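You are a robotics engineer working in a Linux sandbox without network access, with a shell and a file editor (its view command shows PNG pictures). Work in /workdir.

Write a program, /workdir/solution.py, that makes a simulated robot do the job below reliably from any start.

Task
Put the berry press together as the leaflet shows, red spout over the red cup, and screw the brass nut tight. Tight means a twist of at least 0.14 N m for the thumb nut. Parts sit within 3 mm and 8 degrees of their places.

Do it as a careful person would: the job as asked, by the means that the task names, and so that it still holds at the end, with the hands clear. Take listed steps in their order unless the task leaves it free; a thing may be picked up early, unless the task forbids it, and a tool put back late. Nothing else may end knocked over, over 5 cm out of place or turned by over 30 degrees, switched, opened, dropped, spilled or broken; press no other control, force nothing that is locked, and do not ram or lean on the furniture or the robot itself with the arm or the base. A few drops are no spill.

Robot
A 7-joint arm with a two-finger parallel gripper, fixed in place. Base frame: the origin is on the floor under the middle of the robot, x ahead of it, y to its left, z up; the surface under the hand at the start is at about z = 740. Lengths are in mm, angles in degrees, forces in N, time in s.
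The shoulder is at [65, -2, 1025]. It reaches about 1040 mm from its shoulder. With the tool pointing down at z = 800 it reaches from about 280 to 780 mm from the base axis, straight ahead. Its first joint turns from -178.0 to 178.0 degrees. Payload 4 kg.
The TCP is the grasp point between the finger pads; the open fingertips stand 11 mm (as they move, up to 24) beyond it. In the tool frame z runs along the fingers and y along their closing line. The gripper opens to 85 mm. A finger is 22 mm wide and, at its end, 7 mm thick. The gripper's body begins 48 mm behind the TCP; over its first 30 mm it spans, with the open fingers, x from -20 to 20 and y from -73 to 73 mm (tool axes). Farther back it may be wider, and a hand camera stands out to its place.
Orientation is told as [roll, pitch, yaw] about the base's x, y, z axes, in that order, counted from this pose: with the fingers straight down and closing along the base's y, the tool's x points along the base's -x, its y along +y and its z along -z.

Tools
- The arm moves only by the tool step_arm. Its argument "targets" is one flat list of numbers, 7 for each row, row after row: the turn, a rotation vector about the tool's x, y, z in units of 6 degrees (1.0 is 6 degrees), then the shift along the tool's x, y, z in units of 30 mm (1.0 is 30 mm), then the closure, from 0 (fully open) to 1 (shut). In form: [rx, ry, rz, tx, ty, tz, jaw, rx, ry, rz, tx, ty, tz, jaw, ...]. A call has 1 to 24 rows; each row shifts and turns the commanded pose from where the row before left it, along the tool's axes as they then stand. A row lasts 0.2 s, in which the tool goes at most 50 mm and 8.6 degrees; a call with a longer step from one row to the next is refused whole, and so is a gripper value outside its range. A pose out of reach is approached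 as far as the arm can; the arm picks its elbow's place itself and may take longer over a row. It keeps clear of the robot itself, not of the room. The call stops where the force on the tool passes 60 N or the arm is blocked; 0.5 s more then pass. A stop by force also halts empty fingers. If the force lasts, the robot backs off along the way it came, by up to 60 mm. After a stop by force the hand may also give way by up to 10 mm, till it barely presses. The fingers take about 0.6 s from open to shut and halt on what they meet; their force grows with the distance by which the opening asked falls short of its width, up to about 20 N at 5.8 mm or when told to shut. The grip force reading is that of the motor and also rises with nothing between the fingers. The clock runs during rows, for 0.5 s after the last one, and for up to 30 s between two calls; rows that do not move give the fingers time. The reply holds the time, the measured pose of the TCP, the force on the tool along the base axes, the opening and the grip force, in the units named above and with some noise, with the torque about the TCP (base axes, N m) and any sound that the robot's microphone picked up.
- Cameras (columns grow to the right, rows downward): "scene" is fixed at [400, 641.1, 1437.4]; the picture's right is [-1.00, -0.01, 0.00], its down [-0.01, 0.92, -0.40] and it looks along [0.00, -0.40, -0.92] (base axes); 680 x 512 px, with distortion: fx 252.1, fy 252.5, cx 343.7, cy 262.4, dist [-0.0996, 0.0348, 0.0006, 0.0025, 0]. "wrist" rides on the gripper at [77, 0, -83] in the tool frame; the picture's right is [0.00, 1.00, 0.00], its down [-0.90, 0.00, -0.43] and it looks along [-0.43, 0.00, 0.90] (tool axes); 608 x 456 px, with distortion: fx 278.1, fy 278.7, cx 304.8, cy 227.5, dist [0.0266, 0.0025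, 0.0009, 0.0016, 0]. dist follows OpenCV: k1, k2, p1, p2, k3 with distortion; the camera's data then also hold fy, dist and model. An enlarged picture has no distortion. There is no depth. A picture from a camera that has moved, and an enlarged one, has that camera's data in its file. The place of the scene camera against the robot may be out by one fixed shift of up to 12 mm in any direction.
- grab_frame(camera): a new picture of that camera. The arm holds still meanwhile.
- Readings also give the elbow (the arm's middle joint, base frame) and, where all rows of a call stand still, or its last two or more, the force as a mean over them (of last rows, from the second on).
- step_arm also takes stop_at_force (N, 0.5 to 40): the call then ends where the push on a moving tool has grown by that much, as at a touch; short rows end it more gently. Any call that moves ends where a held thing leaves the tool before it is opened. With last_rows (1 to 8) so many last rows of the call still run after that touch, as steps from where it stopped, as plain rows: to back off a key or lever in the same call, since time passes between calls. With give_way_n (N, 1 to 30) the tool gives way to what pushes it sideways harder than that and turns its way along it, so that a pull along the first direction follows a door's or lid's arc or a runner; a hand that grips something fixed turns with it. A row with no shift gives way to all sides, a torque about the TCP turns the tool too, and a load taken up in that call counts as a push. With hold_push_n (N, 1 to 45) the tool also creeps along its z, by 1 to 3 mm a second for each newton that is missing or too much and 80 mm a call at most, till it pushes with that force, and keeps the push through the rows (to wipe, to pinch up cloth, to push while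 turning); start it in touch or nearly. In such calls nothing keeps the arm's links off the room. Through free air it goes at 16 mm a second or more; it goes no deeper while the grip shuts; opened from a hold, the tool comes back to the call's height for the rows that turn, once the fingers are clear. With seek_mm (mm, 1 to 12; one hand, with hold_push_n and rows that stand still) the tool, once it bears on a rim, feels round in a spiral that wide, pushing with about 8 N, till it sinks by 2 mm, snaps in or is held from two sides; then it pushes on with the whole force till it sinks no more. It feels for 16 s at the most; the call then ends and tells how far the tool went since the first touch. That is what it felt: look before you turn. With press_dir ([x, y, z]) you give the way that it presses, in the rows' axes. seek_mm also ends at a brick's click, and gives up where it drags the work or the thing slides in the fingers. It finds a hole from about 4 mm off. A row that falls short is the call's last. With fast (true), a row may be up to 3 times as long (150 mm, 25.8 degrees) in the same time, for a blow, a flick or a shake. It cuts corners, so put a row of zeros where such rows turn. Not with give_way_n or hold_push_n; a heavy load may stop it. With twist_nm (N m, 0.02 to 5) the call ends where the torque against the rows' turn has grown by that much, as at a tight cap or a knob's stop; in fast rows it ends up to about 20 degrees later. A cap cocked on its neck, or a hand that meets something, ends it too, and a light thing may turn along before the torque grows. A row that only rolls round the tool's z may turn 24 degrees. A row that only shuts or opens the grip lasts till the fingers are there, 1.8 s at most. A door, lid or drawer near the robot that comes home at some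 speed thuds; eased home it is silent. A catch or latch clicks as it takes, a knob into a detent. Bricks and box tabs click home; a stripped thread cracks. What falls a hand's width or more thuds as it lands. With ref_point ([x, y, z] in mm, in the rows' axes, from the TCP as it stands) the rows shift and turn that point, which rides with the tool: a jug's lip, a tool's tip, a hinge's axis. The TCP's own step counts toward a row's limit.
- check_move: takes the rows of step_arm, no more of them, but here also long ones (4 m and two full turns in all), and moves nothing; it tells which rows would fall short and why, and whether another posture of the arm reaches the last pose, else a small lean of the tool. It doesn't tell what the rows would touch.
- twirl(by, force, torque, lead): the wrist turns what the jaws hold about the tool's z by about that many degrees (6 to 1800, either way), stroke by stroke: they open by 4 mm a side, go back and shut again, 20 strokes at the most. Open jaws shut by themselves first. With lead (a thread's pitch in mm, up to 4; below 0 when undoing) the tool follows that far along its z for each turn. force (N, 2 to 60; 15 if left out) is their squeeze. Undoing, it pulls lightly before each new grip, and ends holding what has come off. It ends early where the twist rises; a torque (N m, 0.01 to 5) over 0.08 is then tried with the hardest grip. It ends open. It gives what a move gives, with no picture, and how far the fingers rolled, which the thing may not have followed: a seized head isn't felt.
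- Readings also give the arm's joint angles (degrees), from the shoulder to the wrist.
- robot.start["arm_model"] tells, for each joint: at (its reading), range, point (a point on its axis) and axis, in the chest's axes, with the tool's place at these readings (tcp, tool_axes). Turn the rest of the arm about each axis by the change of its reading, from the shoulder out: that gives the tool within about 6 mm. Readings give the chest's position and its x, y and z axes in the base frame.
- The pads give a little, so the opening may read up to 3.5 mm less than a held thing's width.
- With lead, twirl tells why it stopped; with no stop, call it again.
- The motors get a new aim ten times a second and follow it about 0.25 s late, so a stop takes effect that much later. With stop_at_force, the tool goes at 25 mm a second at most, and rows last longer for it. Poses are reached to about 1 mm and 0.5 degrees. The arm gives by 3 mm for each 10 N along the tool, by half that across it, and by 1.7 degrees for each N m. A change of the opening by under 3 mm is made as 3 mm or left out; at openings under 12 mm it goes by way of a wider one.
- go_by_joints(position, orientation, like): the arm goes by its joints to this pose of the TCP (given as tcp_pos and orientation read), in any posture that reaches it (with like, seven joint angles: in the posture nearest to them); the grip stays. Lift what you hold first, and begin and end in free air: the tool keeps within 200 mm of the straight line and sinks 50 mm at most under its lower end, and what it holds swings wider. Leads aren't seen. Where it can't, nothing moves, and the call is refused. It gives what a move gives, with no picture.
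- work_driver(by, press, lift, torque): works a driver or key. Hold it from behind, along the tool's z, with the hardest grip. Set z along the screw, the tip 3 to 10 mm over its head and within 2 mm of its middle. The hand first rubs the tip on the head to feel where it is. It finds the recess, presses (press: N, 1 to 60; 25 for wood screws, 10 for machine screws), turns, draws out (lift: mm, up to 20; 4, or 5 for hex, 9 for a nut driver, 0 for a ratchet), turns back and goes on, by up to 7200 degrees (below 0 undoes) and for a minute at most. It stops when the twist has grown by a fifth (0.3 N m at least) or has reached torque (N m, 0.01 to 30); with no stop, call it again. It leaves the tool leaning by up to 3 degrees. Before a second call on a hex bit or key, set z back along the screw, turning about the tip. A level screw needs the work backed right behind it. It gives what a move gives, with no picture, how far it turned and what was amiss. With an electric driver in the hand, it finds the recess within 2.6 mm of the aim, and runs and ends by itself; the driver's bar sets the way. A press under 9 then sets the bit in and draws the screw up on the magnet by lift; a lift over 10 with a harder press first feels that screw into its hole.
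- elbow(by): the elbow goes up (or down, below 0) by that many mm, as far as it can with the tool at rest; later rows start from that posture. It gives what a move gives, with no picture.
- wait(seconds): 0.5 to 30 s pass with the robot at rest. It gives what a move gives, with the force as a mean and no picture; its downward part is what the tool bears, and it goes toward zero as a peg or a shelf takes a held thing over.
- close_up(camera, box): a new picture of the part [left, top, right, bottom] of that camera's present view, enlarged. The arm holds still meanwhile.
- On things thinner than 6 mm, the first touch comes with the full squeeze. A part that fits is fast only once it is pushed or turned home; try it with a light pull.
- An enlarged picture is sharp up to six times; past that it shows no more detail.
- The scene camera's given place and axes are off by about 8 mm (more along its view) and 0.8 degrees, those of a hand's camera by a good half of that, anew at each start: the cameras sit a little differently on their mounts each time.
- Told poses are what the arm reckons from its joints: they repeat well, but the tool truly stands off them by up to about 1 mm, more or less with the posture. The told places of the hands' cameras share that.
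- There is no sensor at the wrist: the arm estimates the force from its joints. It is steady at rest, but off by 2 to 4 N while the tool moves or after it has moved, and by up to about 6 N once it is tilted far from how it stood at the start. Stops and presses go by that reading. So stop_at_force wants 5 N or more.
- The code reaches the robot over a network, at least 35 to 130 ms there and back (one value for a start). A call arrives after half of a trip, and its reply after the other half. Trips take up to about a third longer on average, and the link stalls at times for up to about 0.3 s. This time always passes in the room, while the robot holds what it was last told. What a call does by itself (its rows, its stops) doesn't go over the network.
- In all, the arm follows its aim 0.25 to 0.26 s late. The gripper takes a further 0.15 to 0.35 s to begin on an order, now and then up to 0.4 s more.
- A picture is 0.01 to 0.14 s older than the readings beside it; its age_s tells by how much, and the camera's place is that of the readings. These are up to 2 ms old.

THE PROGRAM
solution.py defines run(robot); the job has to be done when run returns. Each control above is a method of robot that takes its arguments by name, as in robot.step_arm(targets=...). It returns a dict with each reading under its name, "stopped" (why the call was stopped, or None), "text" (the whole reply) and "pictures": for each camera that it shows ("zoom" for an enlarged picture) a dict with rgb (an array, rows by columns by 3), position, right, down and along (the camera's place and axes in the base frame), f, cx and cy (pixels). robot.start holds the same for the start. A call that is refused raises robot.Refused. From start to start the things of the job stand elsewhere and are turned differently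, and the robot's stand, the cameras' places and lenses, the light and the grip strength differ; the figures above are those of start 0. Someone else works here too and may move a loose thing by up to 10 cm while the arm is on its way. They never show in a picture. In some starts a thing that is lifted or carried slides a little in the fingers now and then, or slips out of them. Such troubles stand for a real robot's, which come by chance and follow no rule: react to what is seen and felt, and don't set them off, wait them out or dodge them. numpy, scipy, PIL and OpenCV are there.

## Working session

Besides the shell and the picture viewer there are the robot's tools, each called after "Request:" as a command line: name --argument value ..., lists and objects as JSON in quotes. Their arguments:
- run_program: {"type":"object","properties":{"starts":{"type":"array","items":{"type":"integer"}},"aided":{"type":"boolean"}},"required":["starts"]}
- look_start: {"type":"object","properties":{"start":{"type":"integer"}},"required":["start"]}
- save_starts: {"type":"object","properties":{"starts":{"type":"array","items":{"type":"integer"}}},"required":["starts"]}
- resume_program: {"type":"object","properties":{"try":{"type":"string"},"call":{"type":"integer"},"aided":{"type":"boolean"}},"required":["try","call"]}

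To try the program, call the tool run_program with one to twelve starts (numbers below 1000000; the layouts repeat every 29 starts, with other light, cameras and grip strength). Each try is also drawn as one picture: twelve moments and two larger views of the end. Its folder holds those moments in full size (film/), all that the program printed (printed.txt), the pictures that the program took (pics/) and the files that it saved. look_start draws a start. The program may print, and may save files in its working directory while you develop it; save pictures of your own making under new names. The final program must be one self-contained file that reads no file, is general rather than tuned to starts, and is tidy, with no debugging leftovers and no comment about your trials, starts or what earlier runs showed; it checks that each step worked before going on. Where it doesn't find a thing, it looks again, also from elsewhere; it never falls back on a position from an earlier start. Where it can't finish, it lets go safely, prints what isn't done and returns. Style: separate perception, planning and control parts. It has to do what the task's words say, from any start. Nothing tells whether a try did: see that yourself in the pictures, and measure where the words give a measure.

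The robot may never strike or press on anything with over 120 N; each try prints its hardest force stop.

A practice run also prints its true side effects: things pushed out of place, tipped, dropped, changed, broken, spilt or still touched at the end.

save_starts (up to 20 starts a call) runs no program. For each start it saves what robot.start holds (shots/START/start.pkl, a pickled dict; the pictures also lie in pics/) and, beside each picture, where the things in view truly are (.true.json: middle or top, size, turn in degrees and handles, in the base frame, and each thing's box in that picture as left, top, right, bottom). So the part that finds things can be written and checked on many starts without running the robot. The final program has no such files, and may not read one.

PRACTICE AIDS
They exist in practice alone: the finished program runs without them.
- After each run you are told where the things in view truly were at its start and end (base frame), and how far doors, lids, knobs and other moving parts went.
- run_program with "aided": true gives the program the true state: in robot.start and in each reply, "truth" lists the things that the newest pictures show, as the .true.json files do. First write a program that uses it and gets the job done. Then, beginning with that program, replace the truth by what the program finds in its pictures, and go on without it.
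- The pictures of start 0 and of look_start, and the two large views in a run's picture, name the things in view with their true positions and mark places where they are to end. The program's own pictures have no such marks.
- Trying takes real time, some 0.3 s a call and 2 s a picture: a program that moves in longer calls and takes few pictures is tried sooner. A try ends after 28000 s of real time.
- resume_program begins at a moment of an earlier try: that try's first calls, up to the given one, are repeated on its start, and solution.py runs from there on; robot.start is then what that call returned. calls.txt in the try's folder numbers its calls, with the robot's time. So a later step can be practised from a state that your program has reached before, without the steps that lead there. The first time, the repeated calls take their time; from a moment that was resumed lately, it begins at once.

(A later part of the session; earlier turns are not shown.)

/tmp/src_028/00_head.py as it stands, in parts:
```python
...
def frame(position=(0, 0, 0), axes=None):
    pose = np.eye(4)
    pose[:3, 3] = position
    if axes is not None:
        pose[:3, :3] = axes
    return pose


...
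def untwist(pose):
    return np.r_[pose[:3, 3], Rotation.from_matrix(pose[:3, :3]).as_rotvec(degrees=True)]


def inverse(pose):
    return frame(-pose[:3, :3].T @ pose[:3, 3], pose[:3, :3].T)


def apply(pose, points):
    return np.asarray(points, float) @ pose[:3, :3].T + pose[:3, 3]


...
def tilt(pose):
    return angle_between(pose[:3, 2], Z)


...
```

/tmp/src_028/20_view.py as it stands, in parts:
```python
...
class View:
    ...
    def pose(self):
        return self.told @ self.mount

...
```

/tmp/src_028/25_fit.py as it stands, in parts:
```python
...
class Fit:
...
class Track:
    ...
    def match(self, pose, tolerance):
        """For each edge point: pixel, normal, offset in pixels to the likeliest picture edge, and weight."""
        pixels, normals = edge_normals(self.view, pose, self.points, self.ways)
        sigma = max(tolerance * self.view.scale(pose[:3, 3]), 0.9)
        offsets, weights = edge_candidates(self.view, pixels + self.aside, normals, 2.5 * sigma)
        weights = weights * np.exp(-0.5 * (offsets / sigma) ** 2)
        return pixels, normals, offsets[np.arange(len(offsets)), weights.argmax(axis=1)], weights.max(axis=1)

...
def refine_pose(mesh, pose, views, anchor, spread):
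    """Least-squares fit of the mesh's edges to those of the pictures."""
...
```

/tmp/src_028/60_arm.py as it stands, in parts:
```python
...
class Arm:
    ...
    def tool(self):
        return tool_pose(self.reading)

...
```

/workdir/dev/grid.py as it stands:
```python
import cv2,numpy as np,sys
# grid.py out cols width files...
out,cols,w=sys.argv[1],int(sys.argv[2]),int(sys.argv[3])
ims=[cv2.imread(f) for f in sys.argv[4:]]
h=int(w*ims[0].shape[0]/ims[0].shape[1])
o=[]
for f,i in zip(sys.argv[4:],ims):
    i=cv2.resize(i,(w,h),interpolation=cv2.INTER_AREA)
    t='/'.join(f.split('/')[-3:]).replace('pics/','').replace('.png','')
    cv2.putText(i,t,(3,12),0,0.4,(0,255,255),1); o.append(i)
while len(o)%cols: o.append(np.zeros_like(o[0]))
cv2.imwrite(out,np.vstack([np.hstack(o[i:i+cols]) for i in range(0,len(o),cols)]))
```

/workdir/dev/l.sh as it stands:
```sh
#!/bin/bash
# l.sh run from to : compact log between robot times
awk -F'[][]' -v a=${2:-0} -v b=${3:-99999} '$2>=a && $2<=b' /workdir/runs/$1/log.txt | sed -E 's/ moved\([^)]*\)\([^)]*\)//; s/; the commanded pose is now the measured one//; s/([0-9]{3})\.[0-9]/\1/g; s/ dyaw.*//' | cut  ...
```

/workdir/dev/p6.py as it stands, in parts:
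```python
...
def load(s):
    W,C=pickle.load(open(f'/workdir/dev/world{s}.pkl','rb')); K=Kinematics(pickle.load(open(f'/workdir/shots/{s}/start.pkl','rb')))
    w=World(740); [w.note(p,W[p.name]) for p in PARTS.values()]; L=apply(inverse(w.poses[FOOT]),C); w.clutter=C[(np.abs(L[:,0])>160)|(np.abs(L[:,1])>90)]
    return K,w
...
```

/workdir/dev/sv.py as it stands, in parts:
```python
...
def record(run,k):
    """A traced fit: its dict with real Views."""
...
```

```bash
cd /workdir; W=220 dev/l.sh 029_start15 150 650 | grep -v "detect\|go_by_joints (\|follow True\|sight\|watch" | head -50
```

```text
[188] o12 inspect bowl s0.97 c0.95 at(435 601 824) tilt 0.5 err(0.4 -0.8 0.2) ttilt 0
[188] FITTED bowl
[199] o13 inspect sieve s0.99 c1.00 at(117 623 740) tilt 0.3 err(0.8 0.1 0.3) ttilt 0
[199] FLIP sieve 90 0
[211] o14 approach sieve s0.94 c0.99 at(117 622 740) tilt 0.3 err(0.3 -0.3 0.1) ttilt 0
[213] o15 approach sieve s0.96 c1.00 at(117 622 740) tilt 0.3 err(0.1 -0.4 0.1) ttilt 0
[216]   shut 5.9
[254] o18 inspect sieve s0.55 c0.74 at(143 616 803) tilt 126 err(21.9 -7.9 9.6) ttilt 59
[273]   REFUSED go_by_joints it found no way there; nothing moved (82 53 -22 20 18 108 58) (82 8 -50 113 57 61 -103)
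[280]   follow False  off(2.8 9.6 3.7) 2.6deg at (-5 436 1074) F (-1.0 -0.9 -0.7) w 85.1 (62 30 -89 110 72 88 -110)  ["out of reach, approached as far as the arm can: row 22 (row 22: the arm would meet the robot's body; 
[280] MISHAP the arm stopped short: out of reach
[293] o19 inspect sieve s0.74 c0.91 at(140 583 809) tilt 121 err(25.1 -22.4 18.0) ttilt 59
[293] FLIP sieve 180 0
[328] o20 approach sieve s0.96 c0.62 at(140 582 810) tilt 121 err(25.0 -22.8 18.8) ttilt 59
[330] o21 approach sieve s0.90 c0.62 at(140 582 810) tilt 121 err(25.0 -22.8 18.7) ttilt 59
[333]   shut 0.0
[337] MISHAP the jaws didn't close on it as planned
[348] o22 inspect sieve s0.64 c0.82 at(140 583 809) tilt 121 err(25.3 -22.4 18.1) ttilt 59
[375]   REFUSED go_by_joints it found no way there; nothing moved (82 17 -2 83 2 91 4) (82 15 -58 110 60 73 -111)
[382]   follow False  off(50.9 -13.7 -0.1) 15.0deg at (30 410 1070) F (-1.1 -1.3 -0.1) w 85.1 (67 24 -75 103 59 90 -99)  ["out of reach, approached as far as the arm can: row 14 (row 14: the arm would meet the robot's bo
[382] MISHAP the arm stopped short: out of reach
[388] o23 inspect sieve s0.68 c0.83 at(140 583 809) tilt 121 err(25.2 -22.4 18.1) ttilt 59
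[388] FLIP sieve 180 0
[427] o24 approach sieve s0.96 c0.61 at(140 582 810) tilt 121 err(25.1 -22.9 18.8) ttilt 59
[428] o25 approach sieve s0.90 c0.62 at(140 582 810) tilt 121 err(25.1 -22.8 18.6) ttilt 59
[432]   shut 0.0
[436] MISHAP the jaws didn't close on it as planned
[447] o26 inspect sieve s0.64 c0.82 at(140 583 809) tilt 121 err(25.2 -22.3 18.2) ttilt 59
[475]   REFUSED go_by_joints it found no way there; nothing moved (84 16 1 84 2 91 5) (82 15 -58 110 60 73 -111)
[483]   follow False  off(20.5 -4.6 -0.6) 5.8deg at (0 419 1069) F (-2.3 -1.9 -0.4) w 85.1 (68 30 -85 107 68 94 -114)  ["out of reach, approached as far as the arm can: row 15 (row 15: the arm would meet the robot's body
[483] MISHAP the arm stopped short: out of reach
[491] o27 inspect sieve s0.69 c0.83 at(141 583 809) tilt 120 err(25.3 -22.4 18.3) ttilt 59
[491] FLIP sieve 180 0
[528] o28 approach sieve s0.97 c0.62 at(140 582 810) tilt 120 err(25.2 -22.7 18.6) ttilt 59
[530] o29 approach sieve s0.89 c0.71 at(140 582 810) tilt 120 err(25.2 -22.9 18.7) ttilt 59
[533]   shut 0.0
[537] MISHAP the jaws didn't close on it as planned
[549] o30 inspect sieve s0.65 c0.81 at(140 582 811) tilt 121 err(25.4 -22.8 19.2) ttilt 59
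[575]   REFUSED go_by_joints it found no way there; nothing moved (81 17 -3 83 3 91 4) (82 15 -58 110 60 73 -111)
[582]   follow False  off(50.2 -13.9 0.4) 14.8deg at (30 409 1070) F (-1.0 -0.7 -0.4) w 85.1 (67 24 -75 103 59 89 -99)  ["out of reach, approached as far as the arm can: row 14 (row 14: the arm would meet the robot's bod
[582] MISHAP the arm stopped short: out of reach
[589] o31 inspect sieve s0.69 c0.83 at(140 583 809) tilt 121 err(25.2 -22.4 18.4) ttilt 59
[589] PLAN sieve c21.3 -1/54>-17/69 d0 S19 play10 seat(231 685 782)
[624] o32 approach sieve s0.77 c0.87 at(141 583 810) tilt 121 err(25.3 -22.8 18.5) ttilt 59
[626] o33 approach sieve s0.74 c0.81 at(141 583 810) tilt 121 err(25.2 -22.8 18.7) ttilt 59
[629]   shut 0.0
[632] MISHAP the jaws didn't close on it as planned
[645] o34 inspect sieve s0.64 c0.81 at(140 582 810) tilt 121 err(25.4 -22.7 18.7) ttilt 59
```

```bash
cd /workdir; python dev/grid.py /tmp/g.jpg 2 760 runs/029_start15/o018_*.jpg runs/029_start15/o022_*.jpg runs/029_start1/o030_*.jpg runs/029_start15/o020_*.jpg runs/029_start1/o019_*.jpg runs/029_start1/o021_*.jpg; cat dev/f8.py dev/f8r.py
```

```text
"""identify benchmark on traced inspect records (new calibration); arg: shard, 'old' to use the old fit"""
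exec(open('/workdir/dev/c7.py').read())
if 'old' in sys.argv: exec(open('/tmp/25_old.py').read().replace("    colour: float = 1.0\n","    colour: float = 1.0\n"))
out=[]
for run in RUNS[int(sys.argv[1])::2]:
    m=calibrate(survey_views(run),CAM); seen={}
    for l in open(f'/workdir/runs/{run}/log.txt'):
        g=re.match(r'\[\d+\] o(\d+) inspect (\w+)',l)
        if not g: continue
        d=record(run,int(g[1])); p=d['part']; t=d['truth']
        if not t or np.linalg.norm(apply(d['fit'],p.middle)-t['centre'])>8 or len(d['views'])>2: continue
        key=(p.name,t['centre'][2]>780 if p in CUPS else t['centre'][2]>830,t['tilt']//30)
        if key in seen: continue
        seen[key]=1
        for v in d['views']: v.mount=m
        t0=time.time(); f=identify(p,d['pose'],d['views'],d['world'].space(p,18).gap)
        out.append((run,int(g[1]),key,f.quality,tilt(f.pose)-t['tilt'],apply(f.pose,p.middle)-t['centre'],time.time()-t0))
pickle.dump(out,open(f'/tmp/f8_{sys.argv[1]}_{"old" in sys.argv}.pkl','wb'))
import pickle,numpy as np
R={o:sum([pickle.load(open(f'/tmp/f8_{k}_{o}.pkl','rb')) for k in (0,1)],[]) for o in (True,False)}
for key in sorted({r[2][:2] for r in R[False]}):
    s=f'{key[0][:6]:6} {"in" if key[1] else "  "}'
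    for o in (True,False):
        a=[r for r in R[o] if r[2][:2]==key]; q=np.array([r[3] for r in a]); e=np.array([r[5] for r in a]); t=np.abs([r[4] for r in a])
        s+=f' | q {q.min():.2f}/{np.median(q):.2f} tilt {t.max():3.0f} xy {np.hypot(e[:,0],e[:,1]).max():.1f} z {e[:,2].min():.1f}..{e[:,2].max():.1f} {np.mean([r[6] for r in a]):.0f}s'
    print(s)
```

View /tmp/g.jpg

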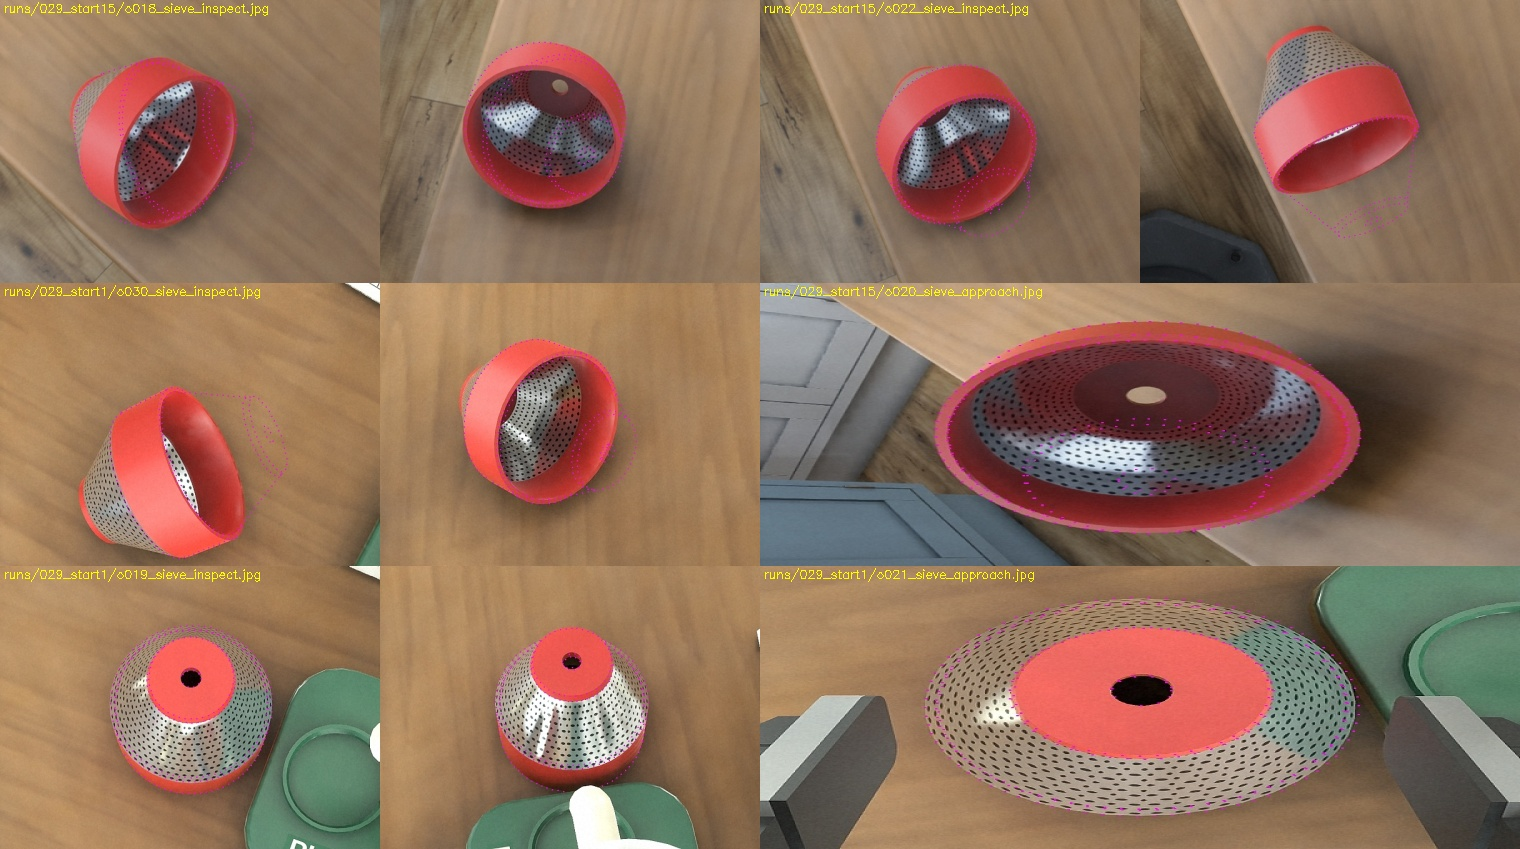

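```bash
cd /workdir; for s in 7 11; do echo == $s; W=135 dev/l.sh 029_start$s 180 1900 | grep -v "detect\|go_by_joints (\|follow True\|sight\|watch\|approach" | sed -E 's/ at\([^)]*\)//' | cut -c1-110; done
```

```text
== 7
[192] o7 inspect bowl s1.02 c0.97 tilt 0.1 err(0.4 -0.1 0.6) ttilt 0
[192] PLAN bowl c2.8 60/40>54/40 d0 S0 play9 seat(435 512 824)
[208]   shut 6.5
[250] o17 inspect bowl s0.96 c0.96 tilt 0.3 err(0.7 -0.1 0.3) ttilt 0
[250] FITTED bowl
[261] o18 inspect sieve s0.96 c0.91 tilt 0.1 err(0.6 -0.3 0.7) ttilt 0
[261] FLIP sieve 90 0
[281]   shut 6.1
[322] o23 inspect sieve s0.65 c0.85 tilt 118 err(23.5 -20.6 13.9) ttilt 59
[351] o24 inspect sieve s0.76 c0.84 tilt 121 err(24.8 -21.6 18.4) ttilt 59
[351] FLIP sieve 180 0
[372]   shut 0.0
[375] MISHAP the jaws didn't close on it as planned
[388] o27 inspect sieve s0.80 c0.83 tilt 121 err(24.7 -21.5 18.1) ttilt 59
[388] FLIP sieve 180 0
[403]   crept (1.4 0.2)
[408]   shut 0.0
[412] MISHAP the jaws didn't close on it as planned
[425] o30 inspect sieve s0.80 c0.83 tilt 121 err(24.8 -21.4 18.3) ttilt 59
[425] FLIP sieve 180 0
[444]   shut 0.0
[448] MISHAP the jaws didn't close on it as planned
[461] o33 inspect sieve s0.80 c0.83 tilt 121 err(24.7 -21.6 18.2) ttilt 59
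[461] PLAN sieve c14.1 -34/31>-4/32 d0 S14 play7 seat(304 685 758)
[508]   shut 4.7
[512] MISHAP the jaws didn't close on it as planned
[529] o36 inspect sieve s0.29 c0.38 tilt 139 err(-57.0 42.0 17.1) ttilt 0
[582] o37 inspect sieve s0.94 c0.98 tilt 0.1 err(0.7 0.1 1.0) ttilt 0
[582] PLAN sieve c8.7 76/40>-36/40 d8 S0 play9 seat(435 512 840)
[600]   shut 6.5
[604]   REFUSED go_by_joints it found no way there; nothing moved (47 39 -6 98 -44 58 128) (77 28 0 79 42 60 -
[646] o45 inspect sieve s0.91 c0.94 tilt 0.4 err(0.7 -0.1 0.1) ttilt 0
[646] FITTED sieve
[666] o46 inspect auger s0.81 c0.72 tilt 0.3 err(0.1 0.3 -2.6) ttilt 0
[666] PLAN auger c2.0 -54/25>6/25 d0 S0 play12 seat(435 512 844)
[682]   shut 21.2
[699]   follow False {'stop_at_force': 8.0} off(-0.3 0.6 8.6) 0.2deg at (431 507 1062) F (1.1 -0.4 1.9) w 21.2
[700]   follow False {'stop_at_force': 8.0} off(-0.3 0.5 8.6) 0.3deg at (431 507 1062) F (0.9 -0.3 2.0) w 21.2
[703]   follow False {'stop_at_force': 8.0} off(-0.4 0.4 8.7) 0.3deg at (431 507 1062) F (1.4 -0.3 1.0) w 21.2
[704]   follow False {'stop_at_force': 8.0} off(-0.4 0.2 8.7) 0.3deg at (431 506 1062) F (1.2 -0.9 -0.3) w 21.
[707]   follow False {'stop_at_force': 8.0} off(-0.1 -1.1 9.3) 0.4deg at (431 506 1062) F (1.2 -0.2 0.3) w 21.
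[708]   follow False {'stop_at_force': 8.0} off(-0.3 -0.8 9.4) 0.3deg at (431 506 1062) F (2.2 -0.7 -0.8) w 21
[713]   follow False {'stop_at_force': 8.0} off(-0.4 1.0 9.1) 0.3deg at (431 506 1062) F (0.9 -0.7 -0.5) w 21.
[714]   follow False {'stop_at_force': 8.0} off(-0.2 1.0 9.1) 0.3deg at (432 506 1062) F (1.1 -0.7 -1.0) w 21.
[718]   follow False {'stop_at_force': 8.0} off(0.4 0.3 9.4) 0.4deg at (431 506 1062) F (0.7 -0.6 0.6) w 21.2 
[719]   follow False {'stop_at_force': 8.0} off(0.3 0.2 9.5) 0.4deg at (431 506 1062) F (0.6 0.5 0.0) w 21.2 (
[721] MISHAP it isn't in the jaws as it should be
[723]   shut 21.2
[732]   follow False {'stop_at_force': 8.0} off(-0.5 0.7 13.8) 0.3deg at (276 688 836) F (1.3 -0.2 0.5) w 21.2
[733]   follow False {'stop_at_force': 8.0} off(-0.8 0.5 13.7) 0.3deg at (276 687 835) F (1.0 -0.3 1.2) w 21.2
[751] o63 inspect auger s0.63 c0.36 tilt 149 err(-3.2 23.9 2.2) ttilt 0
[784] o64 inspect auger s0.40 c0.32 tilt 152 err(5.6 22.9 -5.2) ttilt 0
[855] o65 inspect auger s0.95 c0.80 tilt 0.3 err(0.5 0.4 -1.5) ttilt 0
[870] o66 inspect foot s0.79 c0.77 tilt 0.0 err(0.4 -0.4 0.1) ttilt 0
[870] PLAN auger c2.0 3/25>6/25 d0 S0 play12 seat(435 512 844)
[888]   shut 22.0
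[920] o74 inspect auger s0.93 c0.55 tilt 0.2 err(0.6 -0.9 -1.0) ttilt 0
[920] FITTED auger
[937] o75 inspect hopper s0.94 c0.95 tilt 0.1 err(0.2 0.2 -0.8) ttilt 0
[937] FLIP hopper 88 0
[955]   shut 7.2
[1001] o80 inspect hopper s0.23 c0.34 tilt 80.4 err(12.1 48.4 31.9) ttilt 0
[1076] o81 inspect hopper s0.95 c0.96 tilt 0.2 err(-0.1 -1.1 -1.3) ttilt 0
[1076] FLIP hopper 88 0
[1093]   shut 6.5
[1142] o86 inspect hopper s0.33 c0.68 tilt 98.8 err(2.8 -36.7 38.6) ttilt 0
[1210] o87 inspect hopper s0.95 c0.96 tilt 0.0 err(0.4 -0.2 -0.7) ttilt 0
[1210] FLIP hopper 88 0
[1228]   shut 6.8
[1271] o92 inspect hopper s0.24 c0.41 tilt 101 err(-55.2 17.4 42.7) ttilt 0
[1336] o93 inspect hopper s0.94 c0.96 tilt 0.2 err(0.6 -0.7 -0.4) ttilt 0
[1336] FLIP hopper 88 0
[1353]   shut 7.2
[1394] o98 inspect hopper s0.24 c0.09 tilt 98.2 err(23.9 -87.3 43.9) ttilt 0
[1457] o99 inspect hopper s0.95 c0.96 tilt 0.2 err(1.0 -0.7 0.1) ttilt 0
[1457] PLAN hopper c0.3 -30/37>-19/37 d0 S0 play9 seat(435 512 901)
[1475]   shut 6.5
[1511] o109 inspect hopper s0.94 c0.93 tilt 0.3 err(0.7 -0.6 -0.7) ttilt 0
[1511] FITTED hopper
[1528] o110 inspect crank s0.91 c0.84 tilt 0.5 err(0.7 -0.0 0.6) ttilt 0
[1528] NOFLIP crank
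[1548] o111 inspect crank s0.91 c0.85 tilt 0.6 err(0.6 0.2 0.0) ttilt 0
[1564] o112 locate_square auger's square s0.93 c0.93 tilt 0.2 err(0.5 -0.5 -0.0) ttilt 0
[1564] o113 locate_square auger's square s0.94 c0.93 tilt 0.2 err(0.5 -0.5 -0.0) ttilt 0
[1564] o114 locate_square auger's square s0.68 c0.42 tilt 0.2 err(2.2 1.0 -3.2) ttilt 0
[1564] o115 locate_square auger's square s0.64 c0.43 tilt 0.2 err(1.4 2.1 -2.3) ttilt 0
[1564] o116 locate_square auger's square s0.93 c0.90 tilt 0.2 err(0.6 -0.5 -0.0) ttilt 0
[1564] o117 locate_square auger's square s0.93 c0.90 tilt 0.2 err(0.5 -0.5 -0.0) ttilt 0
[1564] PLAN crank c5.6 -70/11>18/10 d0 S1 play10 seat(435 512 938)
[1580]   shut 25.9
[1614] o125 inspect crank s0.91 c0.99 tilt 3.8 err(0.7 0.2 1.2) ttilt 4
[1614] FITTED crank
== 11
[185] o13 inspect sieve s0.96 c1.00 tilt 0.3 err(0.6 -0.1 -0.0) ttilt 0
[185] FLIP sieve 90 0
[203]   shut 6.1
[242] o18 inspect sieve s0.49 c0.75 tilt 82.6 err(-10.8 -0.9 5.9) ttilt 59
[269]   REFUSED go_by_joints it found no way there; nothing moved (74 13 -1 88 2 91 3) (82 10 -49 112 55 72 -1
[276]   follow False  off(30.5 -11.7 -0.4) 9.5deg at (71 388 1070) F (1.7 0.6 0.1) w 85.3 (60 21 -77 108 58 88
[276] MISHAP the arm stopped short: out of reach
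[284] o19 inspect sieve s0.94 c0.97 tilt 59.3 err(0.2 0.7 -1.4) ttilt 59
[284] FLIP sieve 135 0
[303]   shut 67.7
[338] o24 inspect sieve s0.37 c0.25 tilt 142 err(9.3 12.7 18.3) ttilt 180
[384] o25 inspect sieve s0.97 c0.79 tilt 179 err(0.5 -0.3 -1.4) ttilt 180
[384] FLIPPED sieve 180
[394] o26 inspect sieve s0.97 c0.79 tilt 179 err(0.5 -0.3 -1.3) ttilt 180
[394] PLAN sieve c22.8 -44/25>-3/66 d0 S20 play10 seat(219 661 782)
[417]   shut 37.1
[421] MISHAP the jaws didn't close on it as planned
[436] o29 inspect sieve s0.97 c0.80 tilt 179 err(0.0 0.0 -1.4) ttilt 180
[436] PLAN sieve c21.1 46/40>-85/56 d0 S20 play10 seat(267 646 782)
[458]   shut 37.1
[462] MISHAP the jaws didn't close on it as planned
[473] o32 inspect sieve s0.97 c0.79 tilt 179 err(0.3 -0.3 -1.2) ttilt 180
[473] PLAN sieve c22.8 46/25>-3/66 d0 S20 play10 seat(219 646 782)
[493]   shut 37.1
[496] MISHAP the jaws didn't close on it as planned
[509] o35 inspect sieve s0.98 c0.78 tilt 179 err(0.4 -0.3 -1.6) ttilt 180
[509] PLAN sieve c21.1 76/40>-85/56 d0 S20 play10 seat(266 646 782)
[533]   shut 38.5
[536] MISHAP the jaws didn't close on it as planned
[548] o38 inspect sieve s0.97 c0.79 tilt 179 err(-0.2 0.4 -1.1) ttilt 180
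[548] PLAN sieve c22.9 -75/25>-3/66 d0 S20 play10 seat(217 646 782)
[572]   shut 40.0
[613] o43 inspect sieve s0.95 c0.97 tilt 59.7 err(-0.1 0.8 -1.5) ttilt 60
[613] PLAN sieve c15.1 53/31>31/29 d0 S14 play7 seat(213 572 758)
[644]   shut 67.7
[673] o48 inspect sieve s0.96 c0.97 tilt 59.1 err(-0.0 -0.1 -1.6) ttilt 59
[673] PLAN sieve c9.1 -33/29>-28/40 d8 S0 play9 seat(447 603 840)
[689]   shut 6.1
[726] o56 inspect sieve s0.91 c0.98 tilt 0.5 err(-0.5 0.4 -0.8) ttilt 0
[726] FITTED sieve
[748] o57 inspect auger s0.93 c0.81 tilt 0.1 err(-0.5 0.7 -2.2) ttilt 0
[748] PLAN auger c2.0 48/25>5/25 d0 S0 play12 seat(447 603 844)
[762]   shut 21.2
[799] o65 inspect auger s0.93 c0.55 tilt 0.1 err(-0.5 0.6 -2.6) ttilt 0
[799] FITTED auger
[813] o66 inspect hopper s0.91 c0.98 tilt 0.1 err(-0.1 0.5 -1.2) ttilt 0
[813] FLIP hopper 88 0
[830]   shut 6.8
[865] o71 inspect hopper s0.23 c0.67 tilt 112 err(-22.7 18.0 42.1) ttilt 0
[926] o72 inspect hopper s0.93 c0.98 tilt 0.1 err(0.3 -0.3 -0.6) ttilt 0
[926] FLIP hopper 88 0
[944]   shut 7.2
[984] o77 inspect hopper s0.31 c0.72 tilt 117 err(14.7 -25.4 28.6) ttilt 0
[1043] o78 inspect hopper s0.92 c0.97 tilt 0.1 err(0.1 0.8 -0.8) ttilt 0
[1043] FLIP hopper 88 0
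[1060]   shut 6.8
[1101] o83 inspect hopper s0.18 c0.32 tilt 98.8 err(22.2 -45.0 45.2) ttilt 0
[1160] o84 inspect hopper s0.96 c0.98 tilt 0.1 err(0.0 0.1 -1.2) ttilt 0
[1160] FLIP hopper 88 0
[1178]   shut 7.2
[1212] o89 inspect hopper s0.26 c0.50 tilt 101 err(-20.4 35.1 42.8) ttilt 0
[1276] o90 inspect hopper s0.95 c0.98 tilt 0.1 err(0.7 0.8 -0.6) ttilt 0
[1276] PLAN hopper c0.0 -31/37>-21/37 d0 S0 play9 seat(447 603 901)
[1292]   shut 6.8
[1329] o100 inspect hopper s0.92 c0.95 tilt 0.1 err(-0.5 -0.1 -1.9) ttilt 0
[1329] FITTED hopper
[1345] o101 inspect crank s0.93 c0.92 tilt 1.9 err(0.1 0.5 -0.1) ttilt 0
[1345] FLIP crank 90 0
[1370]   shut 23.0
[1408] o106 inspect crank s0.89 c0.71 tilt 88.0 err(-0.3 1.5 -1.5) ttilt 90
[1408] FLIPPED crank 88
[1429] o107 inspect crank s0.87 c0.70 tilt 87.8 err(-0.6 1.7 -2.1) ttilt 90
[1449] o108 locate_square auger's square s0.94 c0.99 tilt 0.1 err(-0.2 0.4 -0.7) ttilt 0
[1449] o109 locate_square auger's square s0.76 c0.76 tilt 0.1 err(-1.6 2.1 -1.8) ttilt 0
[1449] o110 locate_square auger's square s0.67 c0.76 tilt 0.1 err(1.0 0.3 1.4) ttilt 0
[1449] o111 locate_square auger's square s0.94 c0.97 tilt 0.1 err(-0.2 0.4 -0.7) ttilt 0
[1449] o112 locate_square auger's square s0.94 c0.97 tilt 0.1 err(-0.2 0.4 -0.7) ttilt 0
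[1449] o113 locate_square auger's square s0.94 c0.97 tilt 0.1 err(-0.3 0.4 -0.7) ttilt 0
[1449] PLAN crank c2.8 57/23>-6/65 d0 S3 play10 seat(447 603 938)
[1468]   shut 22.7
[1508] o121 inspect crank s0.87 c0.95 tilt 4.2 err(-0.8 0.1 0.6) ttilt 4
[1508] FITTED crank
```

```bash
cd /workdir; W=150 dev/l.sh 029_start7 680 735 | grep -v "follow" ; python dev/grid.py /tmp/g.jpg 4 380 $(ls runs/029_start7/o0{49,50,51,52,53,54,60,61,62}_*.jpg 2>/dev/null) runs/029_start7/o063*.jpg
```

```text
[682]   shut 21.2
[685] o49 watch auger s0.85 c0.67 at(449 168 790) tilt 0.2 err(0.0 -0.5 0.8) ttilt 0
[694] o50 sight rod s1.00 c1.00 at(435 512 740) tilt 0.0 err(0.4 -0.9 -0.3) ttilt 0
[694] o51 watch auger s0.84 c0.63 at(413 476 989) tilt 1.7 err(0.9 1.4 0.2) ttilt 0
[697] o52 watch auger s0.84 c0.56 at(435 512 973) tilt 0.1 err(0.4 1.8 -0.0) ttilt 2
[700] o53 watch auger s0.84 c0.48 at(434 511 968) tilt 0.5 err(0.1 1.2 0.7) ttilt 2
[701] o54 watch auger s0.84 c0.49 at(435 511 973) tilt 0.5 err(0.1 1.2 0.3) ttilt 2
[704] o55 watch auger s0.83 c0.49 at(435 512 968) tilt 0.0 err(0.1 1.6 0.4) ttilt 2
[706] o56 watch auger s0.83 c0.49 at(435 511 973) tilt 0.4 err(0.6 1.7 0.2) ttilt 2
[708] o57 watch auger s0.80 c0.48 at(434 511 968) tilt 0.9 err(0.9 1.1 0.7) ttilt 3
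[710] o58 watch auger s0.79 c0.49 at(435 512 973) tilt 0.3 err(0.0 1.4 0.0) ttilt 2
[714] o59 watch auger s0.82 c0.48 at(435 512 967) tilt 0.5 err(0.6 1.9 -0.9) ttilt 2
[715] o60 watch auger s0.73 c0.47 at(435 511 974) tilt 0.6 err(0.3 1.7 -0.2) ttilt 2
[719] o61 watch auger s0.53 c0.48 at(444 528 972) tilt 12.9 err(4.9 8.4 -0.6) ttilt 2
[721] o62 watch auger s0.35 c0.16 at(357 510 1030) tilt 68.3 err(-34.2 4.6 26.8) ttilt 14
[721] MISHAP it isn't in the jaws as it should be
[723]   shut 21.2
```

View /tmp/g.jpg

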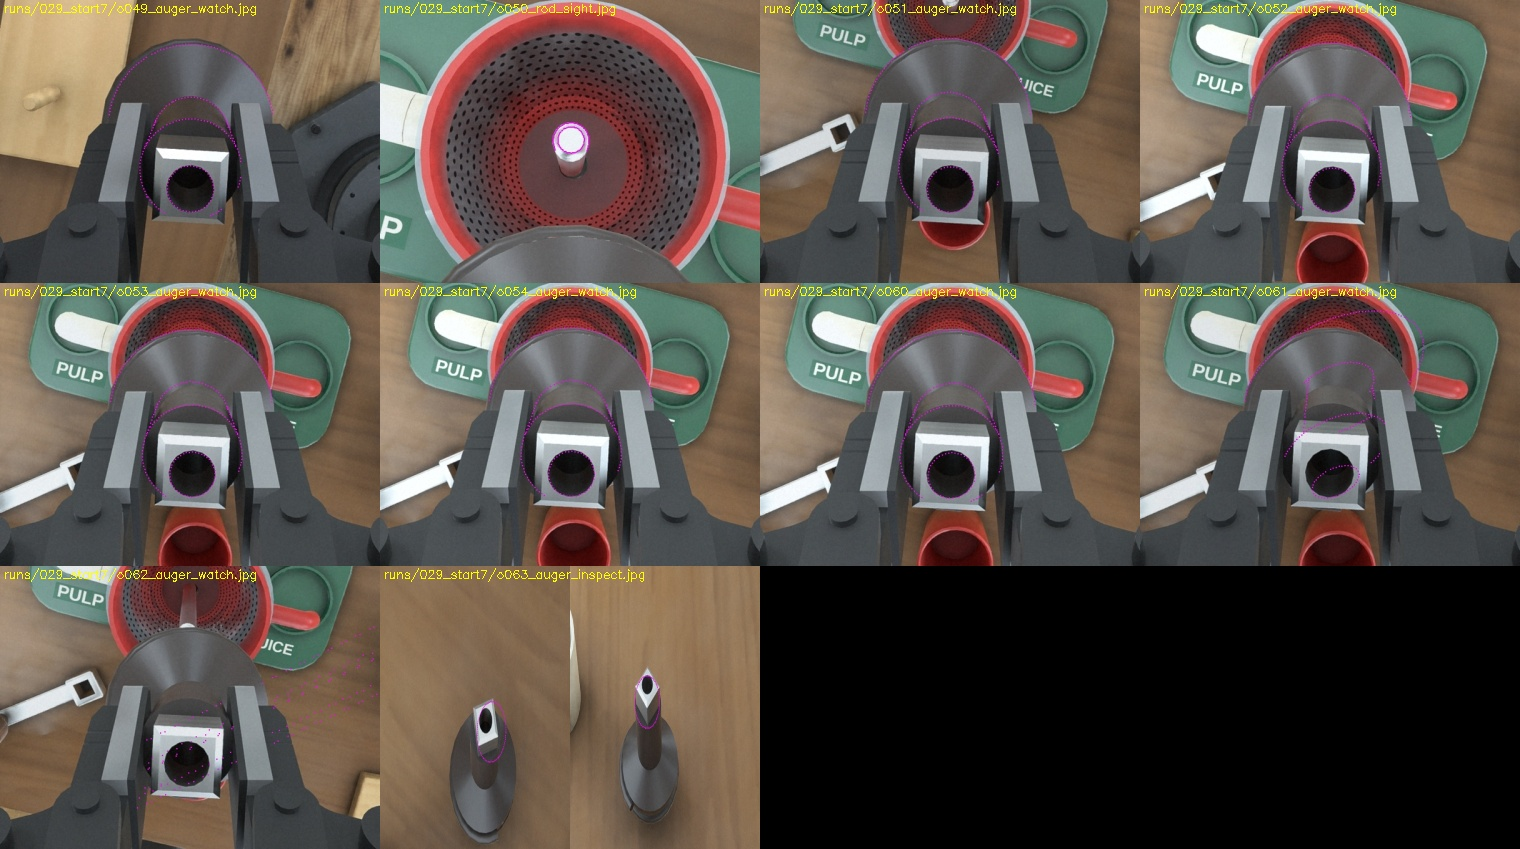

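```bash
cd /workdir; cat dev/c7.py | head -30; python - <<'E'
import pickle
print(pickle.load(open('runs/029_start7/o051.pkl','rb'))['truth'])
E
cat > dev/h1.py <<'E'
"""in-hand benchmark: stay vs free; arg: shard"""
exec(open('/workdir/dev/sv.py').read())
import re
RUNS=sorted(r.split('/')[-1] for p in ('025','027','029') for r in glob.glob(f'/workdir/runs/{p}_*'))
out=[]
for run in RUNS[int(sys.argv[1])::2]:
    for l in open(f'/workdir/runs/{run}/log.txt'):
        g=re.match(r'\[\d+\] o(\d+) watch (\w+)',l)
        if not g: continue
        d=record(run,int(g[1])); p=d['part']; t=d['truth']; v=d['views'][0]
        if not t: continue
        anchor=frame(v.tool[:3,3],v.tool[:3,:3])
        stay=refine_pose(p.mesh,d['pose'],[v],anchor,np.array([.15,.15,.15,.05,.05,.05]))
        near=refine_pose(p.mesh,d['pose'],[v],anchor,np.array([1,1,1,1,1,1.]))
        free=refine_pose(p.mesh,d['fit'],[v],anchor,np.full(6,1e-3))
        r=dict(run=run,k=int(g[1]),part=p.name,tt=t['tilt'])
        for n,f in dict(exp=Fit(d['pose'],0),stay=stay,near=near,free=free).items():
            r[n]=(f.score/p.clarity,tilt(f.pose),apply(f.pose,p.middle)-t['centre'],untwist(inverse(v.tool)@f.pose@inverse(d['pose'])@v.tool))
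        out.append(r)
pickle.dump(out,open(f'/tmp/h1_{sys.argv[1]}.pkl','wb'))
E
export OMP_NUM_THREADS=1; time (python dev/h1.py 0 & python dev/h1.py 1; wait)
```

```text
"""Calibration benchmark: refit traced inspect/watch records under other mounts."""
exec(open('/workdir/dev/sv.py').read())
import re,os
def survey_views(run):
    log=open(f'/workdir/runs/{run}/log.txt').read(); n=len(re.findall(r'detect foot 1 ',log.split(' mount ')[0]))
    m=int(re.search(r'detect foot (\d+)',log.split(' mount ')[1]).group(1))
    fs=[f for f in sorted(glob.glob(f'/workdir/runs/{run}/pics/*_wrist.png'),key=lambda f:int(f.split('/')[-1].split('_')[0])) if '/000_' not in f][n:n+m]
    vs=[View(pic(f),np.eye(4)) for f in fs]
    for v in vs: v.tool=v.told@inverse(CAM); v.screens=[hand_shape(85)[0].at(v.tool)]
    return vs
def records(run,per=1):
    out=[]; seen={}
    for l in open(f'/workdir/runs/{run}/log.txt'):
        m=re.match(r'\[\d+\] o(\d+) (inspect|watch) (\w+).* s([\d.]+) c.*ttilt (\d+)',l)
        if m and float(m[4])>0.75 and m[3] in('pulp','juice','sieve','hopper','nut') and int(m[5])<4:
            key=(m[2],m[3]); seen[key]=seen.get(key,0)+1
            if seen[key]<=per: d=record(run,int(m[1])); d['kind']=m[2]; out.append(d)
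    return out
def errors(recs,mount):
    E={'inspect':[],'watch':[]}
    for d in recs:
        v=d['views'][0]; pose=v.told@mount@inverse(v.told@d['mount'])@d['fit']
        for v in d['views']: v.mount=mount
        f=measure(d['part'],pose,d['views'],1.2,lean=1.5)
        E[d['kind']].append(apply(f.pose,d['part'].middle)-d['truth']['centre'])
    return {k:np.array(v) for k,v in E.items()}
RUNS=[r.split('/')[-1] for r in sorted(glob.glob('/workdir/runs/025_start*'))]
def fm(v): return '('+' '.join(f'{x:.1f}' for x in v)+')'
{'name': 'auger', 'centre': [412.0, 473.0, 1043.0], 'size': [61.0, 58.0, 108.0], 'yaw': -124.0, 'tilt': 0, 'foot_top_z': [989.0, 1097.0]}
real	0m35.177s
user	0m58.513s
sys	0m1.236s
```

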